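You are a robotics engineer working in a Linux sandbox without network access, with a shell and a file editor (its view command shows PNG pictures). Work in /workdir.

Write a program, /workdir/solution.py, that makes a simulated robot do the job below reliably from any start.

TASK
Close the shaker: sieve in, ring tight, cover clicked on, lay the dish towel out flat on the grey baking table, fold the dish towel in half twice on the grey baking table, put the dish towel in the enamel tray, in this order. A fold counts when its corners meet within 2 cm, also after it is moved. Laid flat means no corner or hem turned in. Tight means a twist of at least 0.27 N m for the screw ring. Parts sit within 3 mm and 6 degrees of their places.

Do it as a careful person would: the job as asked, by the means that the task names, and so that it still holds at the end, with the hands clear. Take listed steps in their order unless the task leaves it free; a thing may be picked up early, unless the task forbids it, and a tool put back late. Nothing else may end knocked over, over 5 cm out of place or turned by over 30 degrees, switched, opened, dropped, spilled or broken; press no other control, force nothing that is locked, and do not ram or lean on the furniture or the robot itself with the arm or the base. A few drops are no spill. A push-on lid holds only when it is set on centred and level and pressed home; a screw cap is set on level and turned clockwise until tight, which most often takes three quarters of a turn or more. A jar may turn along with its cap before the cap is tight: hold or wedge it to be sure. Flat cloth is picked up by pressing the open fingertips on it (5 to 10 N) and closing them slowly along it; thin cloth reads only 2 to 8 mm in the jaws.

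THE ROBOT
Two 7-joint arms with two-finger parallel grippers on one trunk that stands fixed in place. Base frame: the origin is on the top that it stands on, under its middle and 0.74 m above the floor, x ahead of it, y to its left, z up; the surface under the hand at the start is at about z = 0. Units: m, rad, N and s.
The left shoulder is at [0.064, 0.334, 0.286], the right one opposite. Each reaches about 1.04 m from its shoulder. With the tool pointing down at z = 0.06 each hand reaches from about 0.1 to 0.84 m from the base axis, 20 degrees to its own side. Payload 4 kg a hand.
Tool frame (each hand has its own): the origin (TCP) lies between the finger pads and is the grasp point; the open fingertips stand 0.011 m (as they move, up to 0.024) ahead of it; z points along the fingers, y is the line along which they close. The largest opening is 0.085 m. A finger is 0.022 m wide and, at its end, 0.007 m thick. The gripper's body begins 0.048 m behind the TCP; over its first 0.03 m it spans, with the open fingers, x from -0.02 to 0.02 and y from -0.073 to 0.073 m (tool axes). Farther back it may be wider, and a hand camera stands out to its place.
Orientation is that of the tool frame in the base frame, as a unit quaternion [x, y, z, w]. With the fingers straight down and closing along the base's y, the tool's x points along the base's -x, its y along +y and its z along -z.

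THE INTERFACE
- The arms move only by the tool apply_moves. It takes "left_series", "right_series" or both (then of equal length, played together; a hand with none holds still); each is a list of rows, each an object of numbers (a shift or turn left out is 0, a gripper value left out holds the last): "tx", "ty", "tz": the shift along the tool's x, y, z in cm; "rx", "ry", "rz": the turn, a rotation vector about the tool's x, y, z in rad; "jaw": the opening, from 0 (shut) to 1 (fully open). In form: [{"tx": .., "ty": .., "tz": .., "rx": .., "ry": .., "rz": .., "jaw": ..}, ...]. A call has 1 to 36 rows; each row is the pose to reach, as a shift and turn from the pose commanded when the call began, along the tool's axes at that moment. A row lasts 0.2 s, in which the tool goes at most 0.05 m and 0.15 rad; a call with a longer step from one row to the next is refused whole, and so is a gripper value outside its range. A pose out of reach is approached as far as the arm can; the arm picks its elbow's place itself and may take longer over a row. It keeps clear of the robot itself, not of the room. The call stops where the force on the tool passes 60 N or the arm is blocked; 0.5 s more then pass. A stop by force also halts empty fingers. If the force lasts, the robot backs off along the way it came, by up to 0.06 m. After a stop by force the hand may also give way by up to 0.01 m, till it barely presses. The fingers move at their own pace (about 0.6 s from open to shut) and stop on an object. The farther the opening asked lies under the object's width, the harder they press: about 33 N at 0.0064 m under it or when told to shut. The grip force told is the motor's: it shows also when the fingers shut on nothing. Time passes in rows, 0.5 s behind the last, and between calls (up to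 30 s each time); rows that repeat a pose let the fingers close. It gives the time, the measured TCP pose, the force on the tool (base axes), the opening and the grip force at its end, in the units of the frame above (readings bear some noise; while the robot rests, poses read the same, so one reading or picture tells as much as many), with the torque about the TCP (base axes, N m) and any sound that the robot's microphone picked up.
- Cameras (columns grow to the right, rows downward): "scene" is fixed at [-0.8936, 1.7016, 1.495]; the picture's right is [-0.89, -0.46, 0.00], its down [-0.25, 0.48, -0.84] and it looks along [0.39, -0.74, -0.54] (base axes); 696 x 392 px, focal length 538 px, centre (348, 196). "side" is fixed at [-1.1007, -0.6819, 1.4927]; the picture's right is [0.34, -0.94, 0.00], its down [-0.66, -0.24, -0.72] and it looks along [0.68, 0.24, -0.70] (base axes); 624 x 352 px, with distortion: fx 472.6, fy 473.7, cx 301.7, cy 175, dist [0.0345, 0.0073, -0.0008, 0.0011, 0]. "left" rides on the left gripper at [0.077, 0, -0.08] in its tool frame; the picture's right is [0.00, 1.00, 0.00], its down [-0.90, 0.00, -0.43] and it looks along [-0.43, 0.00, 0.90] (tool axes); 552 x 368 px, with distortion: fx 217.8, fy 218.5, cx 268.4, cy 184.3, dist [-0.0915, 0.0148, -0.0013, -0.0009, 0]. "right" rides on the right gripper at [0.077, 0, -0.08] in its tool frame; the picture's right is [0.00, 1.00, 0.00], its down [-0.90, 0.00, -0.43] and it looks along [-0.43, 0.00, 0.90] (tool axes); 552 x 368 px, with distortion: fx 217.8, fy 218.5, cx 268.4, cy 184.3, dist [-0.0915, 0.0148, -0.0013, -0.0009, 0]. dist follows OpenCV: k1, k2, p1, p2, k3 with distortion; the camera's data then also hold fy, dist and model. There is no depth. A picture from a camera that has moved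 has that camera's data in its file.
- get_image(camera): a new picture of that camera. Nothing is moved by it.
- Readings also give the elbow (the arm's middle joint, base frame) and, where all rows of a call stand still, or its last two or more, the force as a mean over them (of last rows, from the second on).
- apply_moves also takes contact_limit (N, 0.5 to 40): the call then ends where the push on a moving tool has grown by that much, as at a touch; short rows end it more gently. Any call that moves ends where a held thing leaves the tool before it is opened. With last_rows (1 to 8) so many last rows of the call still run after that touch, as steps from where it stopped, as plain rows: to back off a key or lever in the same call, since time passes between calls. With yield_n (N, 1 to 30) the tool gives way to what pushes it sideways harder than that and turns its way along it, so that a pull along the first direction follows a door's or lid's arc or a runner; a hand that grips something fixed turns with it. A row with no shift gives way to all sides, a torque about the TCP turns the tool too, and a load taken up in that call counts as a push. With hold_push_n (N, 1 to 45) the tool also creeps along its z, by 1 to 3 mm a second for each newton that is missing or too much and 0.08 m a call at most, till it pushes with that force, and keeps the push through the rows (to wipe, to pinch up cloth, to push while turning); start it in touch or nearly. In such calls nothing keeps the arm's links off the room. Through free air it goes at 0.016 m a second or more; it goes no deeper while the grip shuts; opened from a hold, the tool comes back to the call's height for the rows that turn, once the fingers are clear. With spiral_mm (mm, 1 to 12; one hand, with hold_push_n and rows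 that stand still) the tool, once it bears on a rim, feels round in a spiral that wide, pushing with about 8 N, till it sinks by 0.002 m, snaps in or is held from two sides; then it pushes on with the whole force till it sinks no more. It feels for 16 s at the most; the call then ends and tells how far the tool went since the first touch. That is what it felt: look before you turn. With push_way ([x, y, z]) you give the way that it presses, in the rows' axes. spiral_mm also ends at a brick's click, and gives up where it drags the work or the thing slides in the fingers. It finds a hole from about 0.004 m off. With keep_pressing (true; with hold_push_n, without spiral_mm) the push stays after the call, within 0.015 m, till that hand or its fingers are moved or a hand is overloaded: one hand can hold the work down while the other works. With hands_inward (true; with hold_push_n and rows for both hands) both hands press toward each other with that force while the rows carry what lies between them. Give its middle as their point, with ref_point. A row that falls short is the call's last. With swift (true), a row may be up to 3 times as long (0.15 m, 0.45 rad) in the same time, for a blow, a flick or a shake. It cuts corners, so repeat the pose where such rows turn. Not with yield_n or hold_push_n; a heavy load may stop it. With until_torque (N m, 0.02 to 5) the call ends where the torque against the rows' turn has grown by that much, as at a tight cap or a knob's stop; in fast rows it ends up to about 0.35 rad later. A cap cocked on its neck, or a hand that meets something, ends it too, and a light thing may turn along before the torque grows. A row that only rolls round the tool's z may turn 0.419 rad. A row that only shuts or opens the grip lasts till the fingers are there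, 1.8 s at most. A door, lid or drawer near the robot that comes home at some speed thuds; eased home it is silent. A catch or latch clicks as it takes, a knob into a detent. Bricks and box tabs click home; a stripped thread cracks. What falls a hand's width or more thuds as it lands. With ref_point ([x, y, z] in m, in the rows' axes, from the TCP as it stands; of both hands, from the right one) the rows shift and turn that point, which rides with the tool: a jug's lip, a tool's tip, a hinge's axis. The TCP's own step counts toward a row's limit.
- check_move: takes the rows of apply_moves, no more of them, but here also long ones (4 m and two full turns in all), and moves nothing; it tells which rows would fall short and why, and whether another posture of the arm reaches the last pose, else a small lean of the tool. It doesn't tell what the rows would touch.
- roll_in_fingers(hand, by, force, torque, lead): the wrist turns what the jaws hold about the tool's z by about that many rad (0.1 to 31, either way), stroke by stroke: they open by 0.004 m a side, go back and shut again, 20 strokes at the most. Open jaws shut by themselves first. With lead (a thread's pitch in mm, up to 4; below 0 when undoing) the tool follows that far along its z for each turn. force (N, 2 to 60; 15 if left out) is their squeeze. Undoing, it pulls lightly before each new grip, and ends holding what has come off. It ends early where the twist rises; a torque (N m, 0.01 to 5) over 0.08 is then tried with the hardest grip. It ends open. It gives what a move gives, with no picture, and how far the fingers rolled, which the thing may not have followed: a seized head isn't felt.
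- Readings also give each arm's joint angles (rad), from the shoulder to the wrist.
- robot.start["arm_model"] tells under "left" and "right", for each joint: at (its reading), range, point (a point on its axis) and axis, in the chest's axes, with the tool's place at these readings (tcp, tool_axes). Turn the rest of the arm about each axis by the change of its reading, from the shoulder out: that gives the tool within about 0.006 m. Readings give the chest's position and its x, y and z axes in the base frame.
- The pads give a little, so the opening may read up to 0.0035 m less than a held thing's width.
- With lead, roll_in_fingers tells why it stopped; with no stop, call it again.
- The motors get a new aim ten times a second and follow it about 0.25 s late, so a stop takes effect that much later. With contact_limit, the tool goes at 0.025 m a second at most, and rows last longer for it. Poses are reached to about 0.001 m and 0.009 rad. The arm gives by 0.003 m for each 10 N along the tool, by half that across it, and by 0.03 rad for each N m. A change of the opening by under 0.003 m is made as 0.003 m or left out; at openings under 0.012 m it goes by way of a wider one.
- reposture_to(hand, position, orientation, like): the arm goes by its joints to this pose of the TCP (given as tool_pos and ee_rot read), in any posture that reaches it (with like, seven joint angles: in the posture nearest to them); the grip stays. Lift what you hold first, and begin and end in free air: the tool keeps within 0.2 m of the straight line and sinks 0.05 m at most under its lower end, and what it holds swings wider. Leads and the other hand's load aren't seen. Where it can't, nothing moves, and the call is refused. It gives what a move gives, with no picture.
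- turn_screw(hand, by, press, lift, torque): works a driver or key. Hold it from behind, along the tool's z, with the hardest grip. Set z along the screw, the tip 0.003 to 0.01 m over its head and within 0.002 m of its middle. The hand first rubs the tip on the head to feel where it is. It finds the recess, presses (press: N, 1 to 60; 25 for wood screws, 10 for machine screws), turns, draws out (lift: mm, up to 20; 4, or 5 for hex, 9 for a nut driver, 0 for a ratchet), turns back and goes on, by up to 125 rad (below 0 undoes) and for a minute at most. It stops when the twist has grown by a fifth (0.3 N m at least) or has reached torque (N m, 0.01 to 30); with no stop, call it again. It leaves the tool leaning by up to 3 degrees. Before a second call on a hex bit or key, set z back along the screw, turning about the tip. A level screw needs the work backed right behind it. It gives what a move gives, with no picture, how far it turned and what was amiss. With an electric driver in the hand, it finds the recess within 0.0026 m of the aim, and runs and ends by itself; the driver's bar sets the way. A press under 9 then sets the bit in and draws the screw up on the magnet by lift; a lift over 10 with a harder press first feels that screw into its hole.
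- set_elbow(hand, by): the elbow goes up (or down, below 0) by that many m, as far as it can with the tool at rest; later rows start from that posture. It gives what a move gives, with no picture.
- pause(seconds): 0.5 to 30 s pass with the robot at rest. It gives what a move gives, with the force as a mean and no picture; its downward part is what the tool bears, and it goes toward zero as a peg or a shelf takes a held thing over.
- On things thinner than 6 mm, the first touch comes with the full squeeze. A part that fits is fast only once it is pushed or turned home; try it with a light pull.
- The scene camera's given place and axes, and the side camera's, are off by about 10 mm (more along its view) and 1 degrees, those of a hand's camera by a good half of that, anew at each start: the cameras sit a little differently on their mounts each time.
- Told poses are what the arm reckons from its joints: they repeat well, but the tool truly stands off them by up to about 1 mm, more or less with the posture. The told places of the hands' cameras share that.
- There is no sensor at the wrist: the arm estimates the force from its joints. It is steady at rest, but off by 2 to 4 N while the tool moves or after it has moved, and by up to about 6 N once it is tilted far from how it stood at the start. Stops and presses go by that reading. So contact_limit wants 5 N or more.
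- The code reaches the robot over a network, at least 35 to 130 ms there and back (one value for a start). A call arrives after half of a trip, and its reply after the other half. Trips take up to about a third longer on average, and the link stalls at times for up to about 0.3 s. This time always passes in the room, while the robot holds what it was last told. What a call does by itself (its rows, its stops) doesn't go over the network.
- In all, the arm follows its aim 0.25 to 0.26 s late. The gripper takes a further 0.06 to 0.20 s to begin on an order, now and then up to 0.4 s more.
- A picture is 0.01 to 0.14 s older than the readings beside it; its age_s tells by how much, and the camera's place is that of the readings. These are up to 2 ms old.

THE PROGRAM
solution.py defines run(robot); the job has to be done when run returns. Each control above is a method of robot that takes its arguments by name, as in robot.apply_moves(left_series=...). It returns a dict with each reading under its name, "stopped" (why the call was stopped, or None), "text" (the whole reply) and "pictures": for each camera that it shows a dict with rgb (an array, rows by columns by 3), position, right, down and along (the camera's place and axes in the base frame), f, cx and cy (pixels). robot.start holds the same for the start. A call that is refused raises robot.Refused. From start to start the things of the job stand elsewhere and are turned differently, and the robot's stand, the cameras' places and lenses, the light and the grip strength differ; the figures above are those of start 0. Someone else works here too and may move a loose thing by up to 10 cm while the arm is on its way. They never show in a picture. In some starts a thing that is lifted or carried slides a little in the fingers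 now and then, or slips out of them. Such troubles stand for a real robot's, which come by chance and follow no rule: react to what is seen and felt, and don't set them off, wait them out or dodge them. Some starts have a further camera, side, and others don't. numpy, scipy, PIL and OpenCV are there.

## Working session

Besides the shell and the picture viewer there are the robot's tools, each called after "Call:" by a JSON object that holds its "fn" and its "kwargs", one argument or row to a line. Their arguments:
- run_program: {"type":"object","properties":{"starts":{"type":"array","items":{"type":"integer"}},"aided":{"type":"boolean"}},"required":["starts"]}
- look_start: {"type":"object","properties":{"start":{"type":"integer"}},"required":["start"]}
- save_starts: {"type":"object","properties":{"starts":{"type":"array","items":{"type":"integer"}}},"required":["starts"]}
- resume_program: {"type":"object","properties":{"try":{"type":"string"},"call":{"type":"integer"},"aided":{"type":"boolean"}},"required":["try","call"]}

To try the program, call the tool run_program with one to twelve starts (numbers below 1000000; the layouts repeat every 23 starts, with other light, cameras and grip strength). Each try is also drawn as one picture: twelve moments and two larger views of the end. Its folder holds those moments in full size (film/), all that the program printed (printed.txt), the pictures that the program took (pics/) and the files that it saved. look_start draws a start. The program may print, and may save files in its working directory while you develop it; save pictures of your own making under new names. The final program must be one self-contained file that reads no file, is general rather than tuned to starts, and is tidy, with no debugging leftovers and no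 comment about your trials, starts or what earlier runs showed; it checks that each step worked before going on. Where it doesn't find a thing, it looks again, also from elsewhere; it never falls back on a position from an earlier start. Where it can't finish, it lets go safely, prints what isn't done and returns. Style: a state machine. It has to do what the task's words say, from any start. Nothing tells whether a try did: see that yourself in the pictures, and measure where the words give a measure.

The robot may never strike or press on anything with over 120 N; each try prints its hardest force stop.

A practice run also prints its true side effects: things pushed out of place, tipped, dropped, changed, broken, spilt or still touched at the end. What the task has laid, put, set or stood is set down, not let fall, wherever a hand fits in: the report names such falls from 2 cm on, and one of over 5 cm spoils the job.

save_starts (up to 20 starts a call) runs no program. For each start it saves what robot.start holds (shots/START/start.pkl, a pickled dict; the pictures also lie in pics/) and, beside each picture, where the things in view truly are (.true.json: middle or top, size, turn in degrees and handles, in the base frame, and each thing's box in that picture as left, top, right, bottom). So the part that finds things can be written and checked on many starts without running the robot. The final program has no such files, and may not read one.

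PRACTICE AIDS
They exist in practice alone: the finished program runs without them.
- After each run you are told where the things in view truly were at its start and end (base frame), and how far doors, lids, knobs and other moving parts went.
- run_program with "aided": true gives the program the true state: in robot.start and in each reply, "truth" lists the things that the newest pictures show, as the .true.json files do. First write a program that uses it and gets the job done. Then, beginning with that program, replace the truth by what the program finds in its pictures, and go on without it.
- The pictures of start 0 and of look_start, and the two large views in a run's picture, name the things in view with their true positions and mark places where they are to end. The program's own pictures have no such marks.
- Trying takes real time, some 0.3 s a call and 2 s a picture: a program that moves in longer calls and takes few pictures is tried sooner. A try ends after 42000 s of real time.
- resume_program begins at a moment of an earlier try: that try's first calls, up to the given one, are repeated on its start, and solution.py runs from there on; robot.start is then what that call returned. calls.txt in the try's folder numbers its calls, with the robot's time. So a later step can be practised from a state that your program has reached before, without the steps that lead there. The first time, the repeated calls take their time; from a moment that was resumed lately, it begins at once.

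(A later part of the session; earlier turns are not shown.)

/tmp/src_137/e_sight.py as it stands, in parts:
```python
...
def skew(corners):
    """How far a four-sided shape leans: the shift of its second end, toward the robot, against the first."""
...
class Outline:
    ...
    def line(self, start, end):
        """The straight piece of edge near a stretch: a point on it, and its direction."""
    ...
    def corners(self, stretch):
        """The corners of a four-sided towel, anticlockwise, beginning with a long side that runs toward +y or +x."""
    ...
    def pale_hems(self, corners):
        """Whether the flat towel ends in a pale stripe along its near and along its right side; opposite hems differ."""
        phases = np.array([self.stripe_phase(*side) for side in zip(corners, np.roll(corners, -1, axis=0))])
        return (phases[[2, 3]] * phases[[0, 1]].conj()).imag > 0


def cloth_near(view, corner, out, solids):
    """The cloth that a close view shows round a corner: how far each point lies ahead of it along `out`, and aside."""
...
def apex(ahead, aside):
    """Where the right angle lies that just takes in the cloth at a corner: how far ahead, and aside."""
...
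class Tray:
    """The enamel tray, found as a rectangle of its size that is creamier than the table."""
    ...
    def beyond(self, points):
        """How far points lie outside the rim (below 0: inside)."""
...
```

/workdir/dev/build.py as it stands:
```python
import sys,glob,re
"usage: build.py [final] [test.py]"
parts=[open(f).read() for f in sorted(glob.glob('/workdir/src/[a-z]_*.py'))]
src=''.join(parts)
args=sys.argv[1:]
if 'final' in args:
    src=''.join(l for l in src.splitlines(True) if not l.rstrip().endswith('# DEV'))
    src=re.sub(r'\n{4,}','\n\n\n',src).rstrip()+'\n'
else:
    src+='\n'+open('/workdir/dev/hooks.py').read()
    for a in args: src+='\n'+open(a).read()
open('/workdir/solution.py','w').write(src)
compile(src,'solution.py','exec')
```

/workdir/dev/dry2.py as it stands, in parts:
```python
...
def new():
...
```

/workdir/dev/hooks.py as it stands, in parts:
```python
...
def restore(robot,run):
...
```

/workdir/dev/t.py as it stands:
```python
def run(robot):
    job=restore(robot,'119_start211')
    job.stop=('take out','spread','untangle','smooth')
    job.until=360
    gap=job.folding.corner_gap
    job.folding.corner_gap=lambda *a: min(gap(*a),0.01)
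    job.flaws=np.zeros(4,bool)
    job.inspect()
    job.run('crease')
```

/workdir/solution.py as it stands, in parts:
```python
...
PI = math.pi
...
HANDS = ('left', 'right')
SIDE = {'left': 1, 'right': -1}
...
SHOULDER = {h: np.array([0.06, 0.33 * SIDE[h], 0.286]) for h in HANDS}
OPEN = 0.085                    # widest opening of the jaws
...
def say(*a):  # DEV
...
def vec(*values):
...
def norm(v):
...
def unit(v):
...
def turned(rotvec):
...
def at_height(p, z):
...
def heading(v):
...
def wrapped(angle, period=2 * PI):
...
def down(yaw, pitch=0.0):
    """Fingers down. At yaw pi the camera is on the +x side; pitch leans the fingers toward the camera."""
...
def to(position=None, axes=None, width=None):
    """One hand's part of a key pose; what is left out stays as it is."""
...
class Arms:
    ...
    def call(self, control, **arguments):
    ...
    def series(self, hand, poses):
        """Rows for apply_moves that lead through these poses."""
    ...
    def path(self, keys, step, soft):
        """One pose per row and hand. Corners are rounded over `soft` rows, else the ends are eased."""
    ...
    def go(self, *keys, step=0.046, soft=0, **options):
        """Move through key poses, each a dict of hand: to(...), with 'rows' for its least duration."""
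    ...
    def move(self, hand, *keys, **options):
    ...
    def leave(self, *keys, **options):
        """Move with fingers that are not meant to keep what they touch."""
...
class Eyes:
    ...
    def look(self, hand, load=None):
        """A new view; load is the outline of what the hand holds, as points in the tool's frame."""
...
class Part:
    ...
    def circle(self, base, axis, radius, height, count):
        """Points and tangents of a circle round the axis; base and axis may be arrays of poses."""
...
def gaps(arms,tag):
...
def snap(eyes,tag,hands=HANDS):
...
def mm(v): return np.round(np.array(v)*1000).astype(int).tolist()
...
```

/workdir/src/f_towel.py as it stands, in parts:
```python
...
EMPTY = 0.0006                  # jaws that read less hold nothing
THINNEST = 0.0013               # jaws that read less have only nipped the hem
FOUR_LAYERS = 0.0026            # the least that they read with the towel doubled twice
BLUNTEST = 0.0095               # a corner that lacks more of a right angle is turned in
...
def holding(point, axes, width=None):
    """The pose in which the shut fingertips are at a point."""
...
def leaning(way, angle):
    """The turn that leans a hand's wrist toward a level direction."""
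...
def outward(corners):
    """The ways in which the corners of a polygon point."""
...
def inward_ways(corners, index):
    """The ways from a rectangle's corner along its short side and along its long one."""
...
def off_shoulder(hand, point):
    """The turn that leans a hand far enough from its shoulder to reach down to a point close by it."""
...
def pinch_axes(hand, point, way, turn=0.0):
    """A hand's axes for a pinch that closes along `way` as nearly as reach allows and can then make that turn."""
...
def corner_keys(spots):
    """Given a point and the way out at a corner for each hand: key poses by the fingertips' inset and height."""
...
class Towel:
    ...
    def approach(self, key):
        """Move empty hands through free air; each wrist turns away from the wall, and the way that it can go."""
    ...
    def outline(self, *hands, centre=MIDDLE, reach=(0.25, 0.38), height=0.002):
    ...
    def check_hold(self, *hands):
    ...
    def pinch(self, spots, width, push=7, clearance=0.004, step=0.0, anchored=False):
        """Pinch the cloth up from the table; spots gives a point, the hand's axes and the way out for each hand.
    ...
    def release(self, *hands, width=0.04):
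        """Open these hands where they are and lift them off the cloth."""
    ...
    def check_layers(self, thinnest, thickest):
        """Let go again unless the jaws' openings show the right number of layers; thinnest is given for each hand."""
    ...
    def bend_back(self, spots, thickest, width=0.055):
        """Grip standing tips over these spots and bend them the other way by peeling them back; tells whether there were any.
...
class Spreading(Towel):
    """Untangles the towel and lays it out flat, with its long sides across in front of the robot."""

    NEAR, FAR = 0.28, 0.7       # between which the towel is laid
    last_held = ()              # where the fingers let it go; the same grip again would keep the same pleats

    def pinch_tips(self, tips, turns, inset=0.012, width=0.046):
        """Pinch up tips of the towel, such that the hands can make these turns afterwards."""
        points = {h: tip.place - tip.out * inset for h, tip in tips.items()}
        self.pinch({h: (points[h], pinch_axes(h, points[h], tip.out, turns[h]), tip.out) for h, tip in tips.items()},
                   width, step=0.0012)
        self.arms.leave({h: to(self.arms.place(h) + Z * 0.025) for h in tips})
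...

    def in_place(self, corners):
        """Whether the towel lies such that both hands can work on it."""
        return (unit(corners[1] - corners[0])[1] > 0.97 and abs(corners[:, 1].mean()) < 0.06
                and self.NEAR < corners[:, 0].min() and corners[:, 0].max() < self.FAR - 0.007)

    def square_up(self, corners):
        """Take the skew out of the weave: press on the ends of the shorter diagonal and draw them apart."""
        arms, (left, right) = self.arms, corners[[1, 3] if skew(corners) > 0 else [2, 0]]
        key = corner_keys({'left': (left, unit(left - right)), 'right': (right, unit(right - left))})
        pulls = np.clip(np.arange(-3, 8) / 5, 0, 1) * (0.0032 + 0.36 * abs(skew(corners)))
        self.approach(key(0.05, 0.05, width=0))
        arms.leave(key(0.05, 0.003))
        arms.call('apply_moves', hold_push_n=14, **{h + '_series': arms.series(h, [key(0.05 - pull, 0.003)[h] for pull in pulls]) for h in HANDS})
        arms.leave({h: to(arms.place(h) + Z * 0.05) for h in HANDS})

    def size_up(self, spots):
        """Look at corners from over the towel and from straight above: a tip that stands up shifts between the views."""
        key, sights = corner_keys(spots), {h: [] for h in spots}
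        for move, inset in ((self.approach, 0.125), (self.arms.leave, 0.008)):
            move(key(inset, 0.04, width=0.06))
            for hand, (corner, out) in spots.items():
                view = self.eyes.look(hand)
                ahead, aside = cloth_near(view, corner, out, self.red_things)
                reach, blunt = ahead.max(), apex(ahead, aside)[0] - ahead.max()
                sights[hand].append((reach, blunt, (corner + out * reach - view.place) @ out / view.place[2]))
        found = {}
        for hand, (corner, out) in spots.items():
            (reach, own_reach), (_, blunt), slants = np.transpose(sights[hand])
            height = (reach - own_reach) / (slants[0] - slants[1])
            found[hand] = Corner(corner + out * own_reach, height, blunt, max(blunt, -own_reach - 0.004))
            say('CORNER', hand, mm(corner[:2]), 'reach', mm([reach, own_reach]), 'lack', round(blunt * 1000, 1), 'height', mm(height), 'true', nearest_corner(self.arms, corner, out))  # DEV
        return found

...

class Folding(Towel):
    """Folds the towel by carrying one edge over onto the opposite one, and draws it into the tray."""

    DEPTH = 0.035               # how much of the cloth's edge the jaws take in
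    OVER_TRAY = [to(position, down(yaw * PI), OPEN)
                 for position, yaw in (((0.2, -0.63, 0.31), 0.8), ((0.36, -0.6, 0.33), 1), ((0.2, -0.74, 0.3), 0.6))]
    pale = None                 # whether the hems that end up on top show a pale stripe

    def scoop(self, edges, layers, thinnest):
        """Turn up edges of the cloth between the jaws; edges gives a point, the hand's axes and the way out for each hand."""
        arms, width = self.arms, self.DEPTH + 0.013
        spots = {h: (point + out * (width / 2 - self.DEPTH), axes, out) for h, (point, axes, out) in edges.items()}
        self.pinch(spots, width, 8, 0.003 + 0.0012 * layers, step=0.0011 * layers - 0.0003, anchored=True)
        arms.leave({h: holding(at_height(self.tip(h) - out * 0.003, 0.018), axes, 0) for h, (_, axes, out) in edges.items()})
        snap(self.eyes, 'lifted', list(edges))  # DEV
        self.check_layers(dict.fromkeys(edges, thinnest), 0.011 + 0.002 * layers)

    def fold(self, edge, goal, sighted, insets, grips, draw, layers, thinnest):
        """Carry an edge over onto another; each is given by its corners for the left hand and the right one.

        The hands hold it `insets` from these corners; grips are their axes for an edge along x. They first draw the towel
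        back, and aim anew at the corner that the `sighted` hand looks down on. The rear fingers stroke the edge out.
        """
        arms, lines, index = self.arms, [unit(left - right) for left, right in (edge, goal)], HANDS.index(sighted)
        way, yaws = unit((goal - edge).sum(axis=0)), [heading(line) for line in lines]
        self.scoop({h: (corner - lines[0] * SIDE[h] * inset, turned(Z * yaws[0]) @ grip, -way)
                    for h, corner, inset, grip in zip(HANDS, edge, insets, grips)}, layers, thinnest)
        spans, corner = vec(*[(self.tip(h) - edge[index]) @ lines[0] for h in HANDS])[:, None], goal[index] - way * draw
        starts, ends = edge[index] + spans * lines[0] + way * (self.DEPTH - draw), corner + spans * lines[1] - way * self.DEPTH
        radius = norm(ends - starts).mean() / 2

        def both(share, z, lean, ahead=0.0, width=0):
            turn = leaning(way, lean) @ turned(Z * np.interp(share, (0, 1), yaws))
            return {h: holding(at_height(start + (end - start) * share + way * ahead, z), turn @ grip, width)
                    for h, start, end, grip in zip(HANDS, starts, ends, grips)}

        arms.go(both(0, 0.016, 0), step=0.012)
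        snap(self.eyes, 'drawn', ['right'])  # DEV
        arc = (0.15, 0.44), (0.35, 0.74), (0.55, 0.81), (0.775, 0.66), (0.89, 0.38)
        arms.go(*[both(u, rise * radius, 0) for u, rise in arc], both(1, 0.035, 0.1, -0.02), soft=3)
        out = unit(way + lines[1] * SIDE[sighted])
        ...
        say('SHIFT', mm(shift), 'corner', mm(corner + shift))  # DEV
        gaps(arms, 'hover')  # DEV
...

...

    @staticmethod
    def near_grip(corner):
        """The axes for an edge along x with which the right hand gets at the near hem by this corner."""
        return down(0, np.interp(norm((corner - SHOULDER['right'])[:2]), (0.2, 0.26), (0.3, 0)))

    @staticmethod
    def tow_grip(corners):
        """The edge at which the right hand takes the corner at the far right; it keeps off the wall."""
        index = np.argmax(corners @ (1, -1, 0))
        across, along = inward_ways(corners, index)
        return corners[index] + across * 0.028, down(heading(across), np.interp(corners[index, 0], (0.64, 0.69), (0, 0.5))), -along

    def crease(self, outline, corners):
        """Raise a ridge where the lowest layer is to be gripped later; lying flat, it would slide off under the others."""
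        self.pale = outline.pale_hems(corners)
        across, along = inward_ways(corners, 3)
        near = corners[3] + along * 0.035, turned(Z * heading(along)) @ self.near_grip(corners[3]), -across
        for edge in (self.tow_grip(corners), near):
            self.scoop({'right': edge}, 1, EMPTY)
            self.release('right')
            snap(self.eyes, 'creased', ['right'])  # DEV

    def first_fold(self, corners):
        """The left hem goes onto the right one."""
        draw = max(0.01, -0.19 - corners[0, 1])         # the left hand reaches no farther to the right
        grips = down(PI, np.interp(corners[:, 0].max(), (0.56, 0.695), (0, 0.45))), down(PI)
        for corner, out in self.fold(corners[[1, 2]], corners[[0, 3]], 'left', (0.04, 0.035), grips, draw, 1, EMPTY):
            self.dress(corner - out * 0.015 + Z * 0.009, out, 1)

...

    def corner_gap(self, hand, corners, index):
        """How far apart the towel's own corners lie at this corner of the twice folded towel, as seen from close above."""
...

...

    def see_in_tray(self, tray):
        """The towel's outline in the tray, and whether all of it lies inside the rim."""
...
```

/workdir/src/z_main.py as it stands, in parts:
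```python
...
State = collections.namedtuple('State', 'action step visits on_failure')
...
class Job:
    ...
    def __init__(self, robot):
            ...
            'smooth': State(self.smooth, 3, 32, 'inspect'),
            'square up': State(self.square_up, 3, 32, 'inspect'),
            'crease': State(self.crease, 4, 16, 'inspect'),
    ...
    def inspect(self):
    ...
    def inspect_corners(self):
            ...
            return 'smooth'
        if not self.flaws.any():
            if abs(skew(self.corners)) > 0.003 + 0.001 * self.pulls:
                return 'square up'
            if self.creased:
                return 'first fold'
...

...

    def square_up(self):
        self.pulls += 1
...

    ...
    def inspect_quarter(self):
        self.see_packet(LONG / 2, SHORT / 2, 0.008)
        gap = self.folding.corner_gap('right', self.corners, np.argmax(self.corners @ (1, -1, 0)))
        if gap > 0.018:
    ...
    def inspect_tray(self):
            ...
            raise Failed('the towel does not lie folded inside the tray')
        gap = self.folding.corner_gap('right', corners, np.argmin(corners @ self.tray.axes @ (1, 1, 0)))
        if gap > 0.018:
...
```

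View /tmp/m1.png

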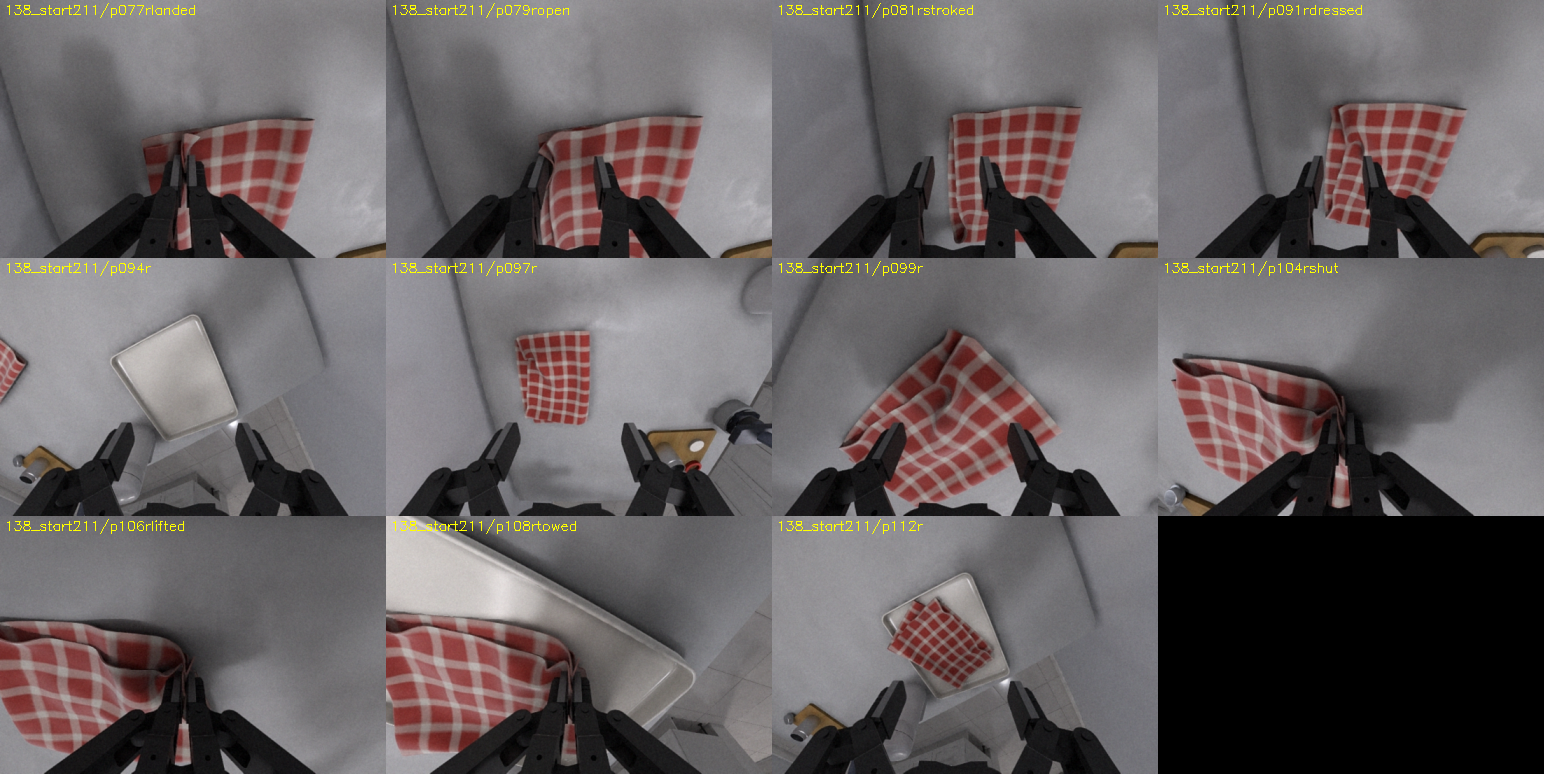

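```bash
cd /workdir; python3 - <<'E'
import glob,re,ast,numpy as np
out={1:[],-1:[]}
for f in sorted(glob.glob('runs/119_*/log.txt')):
    way=None
    for l in open(f):
        if l.startswith('spread '): way=int(float(l.split()[1]))
        if l.startswith('STATE untangle') or l.startswith('FAILED'): way=None
        if l.startswith('RECT') and way:
            c=np.array(ast.literal_eval(l[5:l.index(' sides')])); s=ast.literal_eval(l[l.index('sides')+6:l.index(' bulge')])
            if abs(s[0]-490)<20 and abs(s[1]-337)<20 and abs(s[3]-337)<20: out[way].append(c.ravel())
            way=None
for w in out:
    a=np.array(out[w]); print(w,len(a)); print(a.mean(0).round(),a.std(0).round(),a.min(0),a.max(0),sep='\n')
E
for s in 200 201 205 207 208; do grep -E "TRAY|INSIDE|STATE (put|inspect tray)|RECT" runs/119_start$s/log.txt | awk '/STATE put/{p=1;n=0} p&&n<5{print; n++}' | cut -c1-130; done; cat dev/tow.py
```

```text
1 24
[ 668. -246.  670.  240.  331.  238.  332. -247.]
[ 7. 10. 10. 10. 13. 13.  9. 13.]
[ 656 -267  654  216  313  206  319 -277]
[ 683 -221  703  261  375  273  353 -215]
-1 8
[ 657. -243.  657.  247.  317.  239.  322. -245.]
[ 5.  8. 12.  8. 12.  7.  6.  5.]
[ 645 -252  630  237  291  225  311 -254]
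[ 662 -227  669  265  331  247  330 -237]
STATE put away call 315 t 548.9
STATE inspect tray call 323 t 564.1
TRAY [0.158, -0.662, 0.0] 22 0.6701
INSIDE -0.0155
RECT [[74, -789], [303, -690], [229, -534], [-7, -657]] sides [250, 172, 267, 154] bulge 11 skew -12 blunt [2, 11, 18, 2]
STATE put away call 431 t 701.5
STATE inspect tray call 439 t 721.5
TRAY [0.176, -0.659, 0.0] 26 0.6265
INSIDE 0.0018
RECT [[118, -787], [299, -633], [194, -496], [-5, -669]] sides [238, 173, 264, 170] bulge 7 skew -5 blunt [4, 5, 12, 7]
STATE put away call 379 t 630.6
STATE inspect tray call 387 t 645.8
TRAY [0.179, -0.641, 0.0] 28 0.6797
INSIDE -0.0121
RECT [[107, -785], [312, -659], [217, -515], [20, -658]] sides [240, 172, 243, 154] bulge 10 skew 0 blunt [5, 5, 10, 1]
STATE put away call 190 t 321.5
STATE inspect tray call 198 t 336.9
TRAY [0.158, -0.575, 0.0] -12 0.6521
INSIDE -0.0139
RECT [[14, -633], [254, -676], [288, -504], [21, -471]] sides [244, 176, 269, 162] bulge 8 skew -7 blunt [12, 8, 16, 8]
STATE put away call 189 t 317.0
STATE inspect tray call 197 t 331.9
TRAY [0.176, -0.554, 0.0] -2 0.7011
INSIDE -0.0074
RECT [[47, -642], [285, -676], [314, -503], [66, -474]] sides [241, 174, 250, 169] bulge 4 skew 2 blunt [6, 8, 3, 9]
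def tow(job,H,angle=42,stages=(5,7,8,9),twist=1.0,lean0=0.0,step=0.046):
    arms=job.arms; f=job.folding
    c=np.array([[322,-85,0],[562,-61,0],[550,105,0],[306,84,0]])/1000
    tray=Tray.__new__(Tray); tray.centre=vec(0.134,-0.656,0); tray.axes=turned(Z*math.radians(20))
    tip,out=c[0],outward(c)[0]; axes=pinch_axes('right',tip,out,0.3)
    diagonal=tray.axes@turned(Z*math.radians(angle))[:,0]
    first,last=tip+unit(c[2]-tip)*0.225,tray.centre-tray.axes@vec(0.088,0.06,0)+diagonal*0.2
    knots=np.array([first,(0.44,-0.33,0),last+diagonal*0.16,last])
    curve=CubicHermiteSpline((0,1),knots[::3],3*np.diff(knots,axis=0)[::2]); sh=np.linspace(0.12,1,10)
    keys=[holding(at_height(tip-out*0.01,0.021),axes,0)]
    P=curve(sh)+0.2*unit(curve(sh,1))
    for point,way in zip(P,unit(curve(sh,1))):
        aside=(point-SHOULDER['right'])*[1,1,0]
        lean=leaning(unit(aside),np.clip((0.29-norm(aside))/0.3,0,0.5))@leaning(way,lean0*np.interp(tray.beyond(point),(0.05,0.2),(1,0)))
        height=min(np.interp(tray.beyond(point),(0.03,0.16),(H,0.022)),0.04+0.8*norm(point-P[-1]))
        keys.append(holding(at_height(point,height),lean@turned(Z*(heading(way)-heading(out)))@axes))
    keys.append(to(keys[-1][0]-Z*0.024))
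    a=0
    for b in (*stages,len(keys)):
        arms.move('right',*keys[a:b],soft=3,step=step); snap(job.eyes,'tow',['right']); a=b
    f.release('right',width=0.03)
    f.lies_in(tray)
```

```bash
cd /workdir; python3 - <<'E'
p='src/f_towel.py'; s=open(p).read()
i=s.index('class Folding(Towel):'); j=s.index('    def corner_gap(')
s=s[:i]+'''class Folding(Towel):
    """Folds the towel by carrying one edge over onto the opposite one, and draws it into the tray."""

    DEPTH = 0.035               # how much of the cloth's edge the jaws take in
    AT_FAR_HEM = down(-PI / 2)
    OVER_TRAY = [to(position, down(yaw * PI), OPEN)
                 for position, yaw in (((0.2, -0.63, 0.31), 0.8), ((0.36, -0.6, 0.33), 1), ((0.2, -0.74, 0.3), 0.6))]
    pale = None                 # whether the hems that end up on top show a pale stripe

    def scoop(self, edges, layers):
        """Turn up edges of the cloth between the jaws; edges gives a point, the hand's axes and the way out for each hand."""
        width = self.DEPTH + 0.013
        spots = {h: (point + out * (width / 2 - self.DEPTH), axes, out) for h, (point, axes, out) in edges.items()}
        self.pinch(spots, width, 9, 0.003 + 0.0012 * layers, step=0.001 * layers - 0.0004, anchored=True)
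        self.arms.leave({h: holding(at_height(self.tip(h) - out * 0.003, 0.018), axes, 0) for h, (_, axes, out) in edges.items()})
        snap(self.eyes, 'lifted', list(edges))  # DEV
        self.check_layers(dict.fromkeys(edges, EMPTY), 0.011 + 0.002 * layers)

    def sight(self, hand, corner, out):
        """How far a corner under this hand lies from where it was thought to be."""
        try:
            return apex(*cloth_near(self.eyes.look(hand), corner, out, self.red_things)) @ [out, np.cross(Z, out)]
        except Failed:
            return np.zeros(3)

    def fold(self, edge, goal, leading, grips, draw, layers):
        """Carry an edge over onto another; each is given by its corners for the left hand and the right one.

        The hands first draw the towel back. Over the goal they aim anew, along the edge by the leading hand's corner.
        At last the rear fingers stroke the edge out. Gives the corners, each with the way that it points.
        """
        arms, lines, index = self.arms, [unit(left - right) for left, right in (edge, goal)], HANDS.index(leading)
        way, yaws = unit((goal - edge).sum(axis=0)), [wrapped(heading(line), PI / 2) for line in lines]
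        self.scoop({h: (corner - lines[0] * SIDE[h] * 0.037, turned(Z * yaws[0]) @ grip, -way)
                    for h, corner, grip in zip(HANDS, edge, grips)}, layers)
        spans, goal = vec(*[(self.tip(h) - edge[index]) @ lines[0] for h in HANDS])[:, None], goal - way * draw
        starts, ends = edge[index] + spans * lines[0] + way * (self.DEPTH - draw), goal[index] + spans * lines[1] - way * self.DEPTH
        radius, outs = norm(ends - starts).mean() / 2, [unit(way + lines[1] * SIDE[h]) for h in HANDS]

        def both(share, z, lean, ahead=0.0, width=0):
            turn = leaning(way, lean) @ turned(Z * np.interp(share, (0, 1), yaws))
            return {h: holding(at_height(start + (end - start) * share + way * ahead, z), turn @ grip, width)
                    for h, start, end, grip in zip(HANDS, starts, ends, grips)}

        if draw > 0:
            arms.go(both(0, 0.016, 0), step=0.012)
        arc = (0.15, 0.44), (0.35, 0.74), (0.55, 0.81), (0.775, 0.66), (0.89, 0.38)
        arms.go(*[both(u, rise * radius, 0) for u, rise in arc], both(1, 0.035, 0.1, -0.02), soft=3)
        found = np.array([self.sight(*corner) for corner in zip(HANDS, goal, outs)])
        shifts = (found @ way)[:, None] * way + found[index] @ lines[1] * lines[1]
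        say('SHIFT', mm(found), 'corners', mm(goal + shifts))  # DEV
        gaps(arms, 'hover')  # DEV
        ends += shifts
        arms.go(both(1, 0.01 + 0.002 * layers, 0.15), step=0.015)
        self.check_hold(*HANDS)
        snap(self.eyes, 'landed', ['left'])  # DEV
        arms.leave({**both(1, 0.02, 0.15, 0.008, 0.04), 'rows': 3})
        snap(self.eyes, 'open', ['left'])  # DEV
        arms.leave(both(1, 0.022, 0, 0.03, None), both(1, 0.08, 0, 0.03, None), step=0.02)
        snap(self.eyes, 'stroked', ['left'])  # DEV
        return zip(goal + shifts, outs)

    def crease(self, outline, corners):
        """Raise a ridge where the lower layer is to be gripped later; lying flat, it would slide off under the upper one."""
        self.pale = outline.pale_hems(corners)
        across, along = inward_ways(corners, 1)
        self.scoop({'left': (corners[1] + along * 0.037, turned(Z * heading(-across)) @ self.AT_FAR_HEM, -across)}, 1)
        self.release('left')

    def first_fold(self, corners):
        """The right hem goes onto the left one. Of the corners, the near one may be left standing up."""
        draw = corners[1, 1] - 0.19                     # the right hand reaches no farther to the left
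        grips = down(PI), down(PI, np.interp(corners[:, 0].max(), (0.56, 0.695), (0, 0.45)))
        (corner, out), _ = self.fold(corners[[3, 0]], corners[[2, 1]], 'right', grips, max(draw, 0), 1)
        spots = {'left': (corner - out * 0.015 + Z * 0.009, out)}
        self.approach({'right': self.SURVEY['right'], **corner_keys(spots)(0, 0.05, width=0.055)})
        self.bend_back(spots, {'left': 0.0019})
        snap(self.eyes, 'dressed', ['left'])  # DEV

    def second_fold(self, corners):
        """The far hems go onto the near ones; the four corners end up at the near left."""
        near, far = (pair[np.argsort(-pair[:, 1])] for pair in corners[np.argsort(corners[:, 0])].reshape(2, 2, 3))
        self.fold(far, near, 'left', [self.AT_FAR_HEM] * 2, 0, 2)

'''+s[j:]
i=s.index('    @staticmethod\n    def tow_path'); j=s.index('    def see_in_tray(')
s=s[:i]+'''    @staticmethod
    def tow_path(tip, ahead, tray):
        """The way for the towing fingers, from a curve for the point 0.2 m behind them that the towel turns about."""
        trail = tray.axes @ turned(Z * np.interp(heading(tray.axes[:, 0]), (-0.2, 0), (0.68, 0.6)))[:, 0]
        ends = at_height(tip - ahead * 0.225, 0), tray.centre - tray.axes @ (0.089, 0.056, 0) + trail * 0.2
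        curve, shares = CubicHermiteSpline((0, 1), ends, (ahead * 0.62, trail * -0.62)), np.linspace(0.08, 1, 14)
        return curve(shares) + 0.2 * unit(curve(shares, 1)), unit(curve(shares, 1))

    def put_away(self, corners, tray):
        """Grip all layers at the corner where the creases meet, and tow the towel over the table into the tray."""
        arms, index = self.arms, np.argmax(corners @ (1, -1, 0))
        tip, out = corners[index], outward(corners)[index]
        axes = pinch_axes('right', tip, out, -1.5)
        self.pinch({'right': (tip - out * 0.0255, axes, out)}, 0.065, 8, 0.008, step=0.0048)
        self.check_layers({'right': FOUR_LAYERS}, 0.018)
        keys = [holding(at_height(tip - out * 0.01, 0.021), axes, 0)]
        ahead = unit(tip - corners[index - 2])
        points, ways = self.tow_path(tip, ahead, tray)
        for point, way in zip(points, ways):
            height = min(np.interp(tray.beyond(point), (0.03, 0.16), (0.09, 0.022)), 0.04 + 0.7 * norm(point - points[-1]))
            spin = turned(Z * (heading(way) - heading(ahead)))
            keys.append(holding(at_height(point, height), off_shoulder('right', point) @ spin @ axes))
        arms.move('right', *keys, to(keys[-1][0] - Z * 0.024), soft=3)
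        self.check_hold('right')
        snap(self.eyes, 'towed', ['right'])  # DEV
        self.release('right', width=0.03)

'''+s[j:]
s=s.replace("FOUR_LAYERS = 0.0026 ","FOUR_LAYERS = 0.0031 ")
s=s.replace("NEAR, FAR = 0.28, 0.7       # between which the towel is laid","NEAR, FAR = 0.265, 0.69     # between which the towel is laid\n    FARTHEST = 0.664            # at which a hand gets between its hem and the wall")
i=s.index('    def in_place('); j=s.index('    def size_up(')
s=s[:i]+'''    def in_place(self, corners):
        """Whether the towel lies such that both hands can work on it."""
        return (unit(corners[1] - corners[0])[1] > 0.97 and abs(corners[:, 1].mean()) < 0.06
                and self.NEAR < corners[:, 0].min() and corners[:, 0].max() < 0.695)

    def slide(self, spots, shifts):
        """Press on the towel by two corners with shut fingers, and slide each over the table."""
        arms, key = self.arms, corner_keys(spots)
        self.approach(key(0.05, 0.05, width=0))
        arms.leave(key(0.05, 0.003))
        rows = {h + '_series': arms.series(h, [to(place + shifts[h] * share, axes) for share in np.clip(np.arange(-3, 8) / 5, 0, 1)])
                for h, (place, axes, _) in key(0.05, 0.003).items()}
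        arms.call('apply_moves', **rows, hold_push_n=14)
        arms.leave({h: to(arms.place(h) + Z * 0.05) for h in HANDS})

    def draw_nearer(self, corners):
        outs, shift = outward(corners), unit(corners[2] - corners[1]) * (corners[:, 0].max() - self.FARTHEST + 0.018)
        self.slide({'left': (corners[2], outs[2]), 'right': (corners[3], outs[3])}, {h: shift + Y * SIDE[h] * 0.002 for h in HANDS})

    def square_up(self, corners):
        """Take the skew out of the weave by drawing the ends of the shorter diagonal apart."""
        left, right = corners[[1, 3] if skew(corners) > 0 else [2, 0]]
        out, pull = unit(left - right), 0.0032 + 0.36 * abs(skew(corners))
        self.slide({'left': (left, out), 'right': (right, -out)}, {'left': out * pull, 'right': -out * pull})

'''+s[j:]
open(p,'w').write(s)

p='src/e_sight.py'; s=open(p).read()
s=s.replace("pale stripe along its near and along its right side;","pale stripe along its far and along its left side;").replace("return (phases[[2, 3]] * phases[[0, 1]].conj()).imag > 0","return (phases[[0, 1]] * phases[[2, 3]].conj()).imag > 0")
open(p,'w').write(s)

p='src/z_main.py'; s=open(p).read()
s=s.replace("""            'square up': State(""","""            'draw nearer': State(self.draw_nearer, 3, 32, 'inspect'),
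            'square up': State(""")
s=s.replace("""        if not self.flaws.any():
""","""        if not self.flaws.any():
            if np.array([(0, 1, 0, 0), (0.5, 0.5, 0, 0)]).dot(self.corners[:, 0]).max() > Spreading.FARTHEST:
                return 'draw nearer'
""")
s=s.replace("""    def square_up(self):""","""    def draw_nearer(self):
        self.spreading.draw_nearer(self.corners)
        return 'inspect'

    def square_up(self):""")
s=s.replace("self.folding.corner_gap('right', self.corners, np.argmax(self.corners @ (1, -1, 0)))","self.folding.corner_gap('left', self.corners, np.argmax(self.corners @ (-1, 1, 0)))")
s=s.replace("np.argmin(corners @ self.tray.axes @ (1, 1, 0))","np.argmax(corners @ self.tray.axes @ (1, 1, 0))")
s=s.replace("            if np.array([(0, 1, 0, 0), (0.5, 0.5, 0, 0)]).dot(self.corners[:, 0]).max() > Spreading.FARTHEST:","            if max(self.corners[1, 0], self.corners[:2, 0].mean()) > Spreading.FARTHEST:")
open(p,'w').write(s)
E
python3 dev/build.py dev/t.py
cat > /tmp/pt.py <<'E'
import sys; sys.path.insert(0,'/workdir')
from solution import *
im=np.full((1300,1300,3),255,np.uint8)
def P(p): return (int(650-p[1]*1000-300),int(900-p[0]*1000))
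cv2.line(im,P((0.73,1)),P((0.73,-1)),(0,0,0),2); cv2.circle(im,P(SHOULDER['right']),5,(0,0,0),-1)
for (cx,cy,yaw),col in zip(((0.133,-0.55,-10),(0.179,-0.641,28),(0.11,-0.58,-22),(0.13,-0.66,10)),((255,0,0),(0,0,255),(0,150,0),(150,0,150))):
    t=Tray.__new__(Tray); t.centre=vec(cx,cy,0); t.axes=turned(Z*math.radians(yaw))
    cv2.polylines(im,[np.array([P(t.centre+t.axes@vec(a*0.155,b*0.125,0)) for a,b in((1,1),(1,-1),(-1,-1),(-1,1))])],True,col,1)
    tip=vec(0.48,-0.05,0); ahead=unit(vec(0.168,-0.245,0))
    pts,ways=Folding.tow_path(tip,ahead,t)
    cv2.polylines(im,[np.array([P(p) for p in [tip,*pts]])],False,col,2)
    for p,w in zip(pts,ways): cv2.line(im,P(p),P(p-w*0.2),col,1)
    print([round(math.degrees(heading(w))) for w in ways], norm(np.diff(pts,axis=0)).round(3))
cv2.imwrite('/tmp/m1.png',im[100:1050,250:1250])
E
cd /tmp/dry; python3 /tmp/pt.py; cat /workdir/dev/dry3.py
```

```text
[-66, -74, -81, -87, -93, -98, -103, -108, -113, -119, -125, -133, -141, -152] [0.055 0.055 0.055 0.056 0.056 0.057 0.056 0.056 0.055 0.055 0.055 0.055
 0.057]
[-69, -79, -87, -93, -98, -102, -106, -109, -111, -113, -114, -116, -117, -118] [0.057 0.055 0.055 0.055 0.056 0.057 0.058 0.058 0.057 0.056 0.053 0.05
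 0.046]
[-68, -76, -82, -88, -93, -97, -102, -107, -112, -119, -126, -136, -148, -163] [0.058 0.059 0.06  0.062 0.063 0.063 0.062 0.061 0.06  0.059 0.06  0.063
 0.068]
[-69, -78, -86, -91, -96, -101, -104, -108, -111, -115, -119, -123, -129, -136] [0.058 0.058 0.059 0.061 0.062 0.063 0.064 0.063 0.062 0.06  0.057 0.054
 0.052]
exec(open('/workdir/dev/dry2.py').read().split("for d,n in")[0])
for d,n in (('119_start211',108),('119_start209',209),('119_start205',104)):
    job=new(); o=outline(d,n); job.spreading.survey=lambda:o; print(job.inspect(),job.first_fold(),job.folding.pale,[job.folding.tip(h).round(3) for h in HANDS])
for far in (0.63,0.66,0.693):
    job=new(); c=np.array([[far,-.245,0],[far-.005,0,0],[far-.342,-0.005,0],[far-.337,-.25,0]])
    job.folding.second_fold(c); print([job.folding.tip(h).round(3) for h in HANDS])
    class T: centre=vec(0.18,-0.64,0); axes=turned(Z*0.49); HALF=Tray.HALF; beyond=Tray.beyond
    far-=0.025; job.folding.put_away(np.array([[far,-.245,0],[far-.005,0,0],[far-.172,-0.005,0],[far-.168,-.25,0]]),T()); print(job.folding.tip('right').round(3))
```

View /tmp/m1.png

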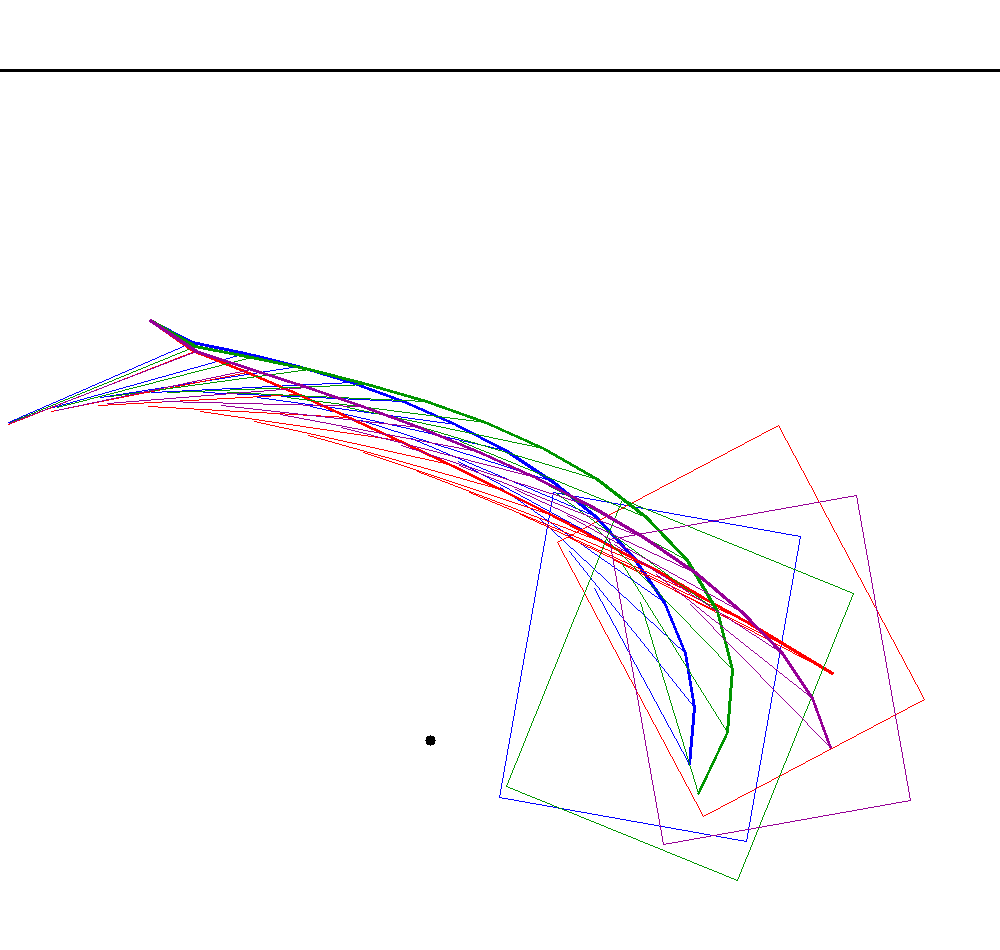

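```bash
cd /workdir; sed -i 's/(-0.2, 0), (0.68, 0.6))/(-0.2, 0), (0.75, 0.63))/' src/f_towel.py
cat > dev/dry3.py <<'E'
exec(open('/workdir/dev/dry2.py').read().split("for d,n in")[0])
for d,n in (('119_start211',108),('119_start209',209),('119_start205',104)):
    job=new(); o=outline(d,n); job.spreading.survey=lambda:o; print(job.inspect(),job.corners[:,0]); job.draw_nearer(); job.square_up()
    try: job.crease()
    except Failed as e: print(e)
    print(job.first_fold(),job.folding.pale,[job.folding.tip(h).round(3) for h in HANDS])
for far in (0.63,0.65,0.664):
    job=new(); c=np.array([[far,-.055,0],[far-.002,0.19,0],[far-.342,0.195,0],[far-.337,-.05,0]])
    job.folding.second_fold(c); print([job.folding.tip(h).round(3) for h in HANDS])
    class T: centre=vec(0.18,-0.64,0); axes=turned(Z*0.49); HALF=Tray.HALF; beyond=Tray.beyond
    far-=0.17; job.spreading.approach(job.spreading.SURVEY); job.folding.put_away(np.array([[far,-.055,0],[far-.005,0.19,0],[far-.172,0.195,0],[far-.168,-.05,0]]),T()); print(job.folding.tip('right').round(3))
E
python3 dev/build.py dev/t.py; cd /tmp/dry; python3 /workdir/dev/dry3.py
```

```text
inspect corners [0.6768962  0.6664163  0.32355753 0.34226391]
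inspect half [False False] [array([0.349, 0.232, 0.072]), array([ 0.49 , -0.18 ,  0.256])]
inspect corners [0.68563334 0.68025444 0.34400001 0.34480649]
the left hand would come too near the furniture
inspect half [False False] [array([0.363, 0.24 , 0.072]), array([ 0.49 , -0.18 ,  0.256])]
inspect corners [0.67497085 0.66112373 0.31897461 0.33714478]
inspect half [False False] [array([0.354, 0.23 , 0.072]), array([ 0.49 , -0.18 ,  0.256])]
[array([0.331, 0.203, 0.08 ]), array([0.356, 0.032, 0.08 ])]
[ 0.128 -0.731  0.076]
[array([0.33 , 0.211, 0.08 ]), array([0.329, 0.04 , 0.08 ])]
[ 0.128 -0.731  0.076]
[array([0.33 , 0.214, 0.08 ]), array([0.329, 0.043, 0.08 ])]
[ 0.128 -0.731  0.076]
```

```bash
cd /workdir; cat > dev/t.py <<'E'
def run(robot):
    job=restore(robot,'119_start211')
    job.stop=('take out','spread','untangle','smooth')
    job.until=360
    gap=job.folding.corner_gap
    job.folding.corner_gap=lambda *a: min(gap(*a),0.01)
    job.flaws=np.zeros(4,bool)
    job.run('inspect')
E
python3 dev/build.py dev/t.py
```

```text
(no output)
```

Call:
{"fn": "resume_program", "kwargs": {
  "try": "119_start211",
  "call": 106,
  "aided": true
}}

```text
start 211: the program ran to its end; ended at 310 s after 93 calls; force stops 0; side effects: none; picture: runs/139_start211/film.png
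truly, at the start (base frame, m): sieve top middle [0.263, 0.229, 0.018], turned -85.0 degrees; screw ring middle [0.047, 0.229, 0.02], turned -90.0 degrees; dust cover middle [0.08, 0.115, 0.019], turned -90.0 degrees; dish towel middle [0.193, -0.237, 0.025], its own corners [[0.267, -0.345, 0.001], [0.157, -0.23, 0.001], [0.082, -0.209, 0.013], [0.257, -0.311, 0.041]], 16% lying open; grey baking table top [0.33, -0.23, 0.0], turned 90.0 degrees; towel tray top [0.133, -0.55, 0.004], turned -100.0 degrees; shaker can middle [0.195, 0.125, 0.055], turned -90.0 degrees
truly, at the end (base frame, m): sieve top middle [0.263, 0.229, 0.018], turned -85.0 degrees; screw ring middle [0.047, 0.229, 0.02], turned -90.0 degrees; dust cover middle [0.08, 0.115, 0.019], turned -90.0 degrees; dish towel middle [0.149, -0.564, 0.008], its own corners [[0.282, -0.514, 0.007], [0.284, -0.515, 0.005], [0.272, -0.506, 0.017], [0.277, -0.489, 0.011]], 27% lying open; grey baking table top [0.33, -0.23, 0.0], turned 90.0 degrees; towel tray top [0.133, -0.55, 0.004], turned -100.0 degrees; enamel tray middle [0.133, -0.55, 0.014], turned -100.0 degrees; shaker can middle [0.195, 0.125, 0.055], turned -90.0 degrees; small drying board middle [0.135, 0.16, 0.006], turned -90.0 degrees
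truly, parts that move: pink mailer right outer wall turns from 90 (shut) to 0 (open) degrees: -0 at the start, -0 to -0 on the way, -0 at the end; pink mailer front wall turns from 90 (shut) to 0 (open) degrees: 0 at the start, 0 to 0 on the way, 0 at the end; pink mailer left outer wall turns from 90 (shut) to 0 (open) degrees: 0 at the start, 0 to 0 on the way, 0 at the end; pink mailer left inner wall turns from 90 (shut) to 0 (open) degrees: 0 at the start, 0 to 0 on the way, 0 at the end; pink mailer right front ear turns from 90 (shut) to 0 (open) degrees: -0 at the start, -0 to -0 on the way, -0 at the end; pink mailer left front ear turns from 90 (shut) to 0 (open) degrees: -0 at the start, -0 to -0 on the way, -0 at the end; pink mailer right inner wall turns from 90 (shut) to 0 (open) degrees: 0 at the start, 0 to 0 on the way, 0 at the end
Done: sieve in, ring tight, cover clicked on, towel laid flat, first fold, second fold, towel in the tray
```

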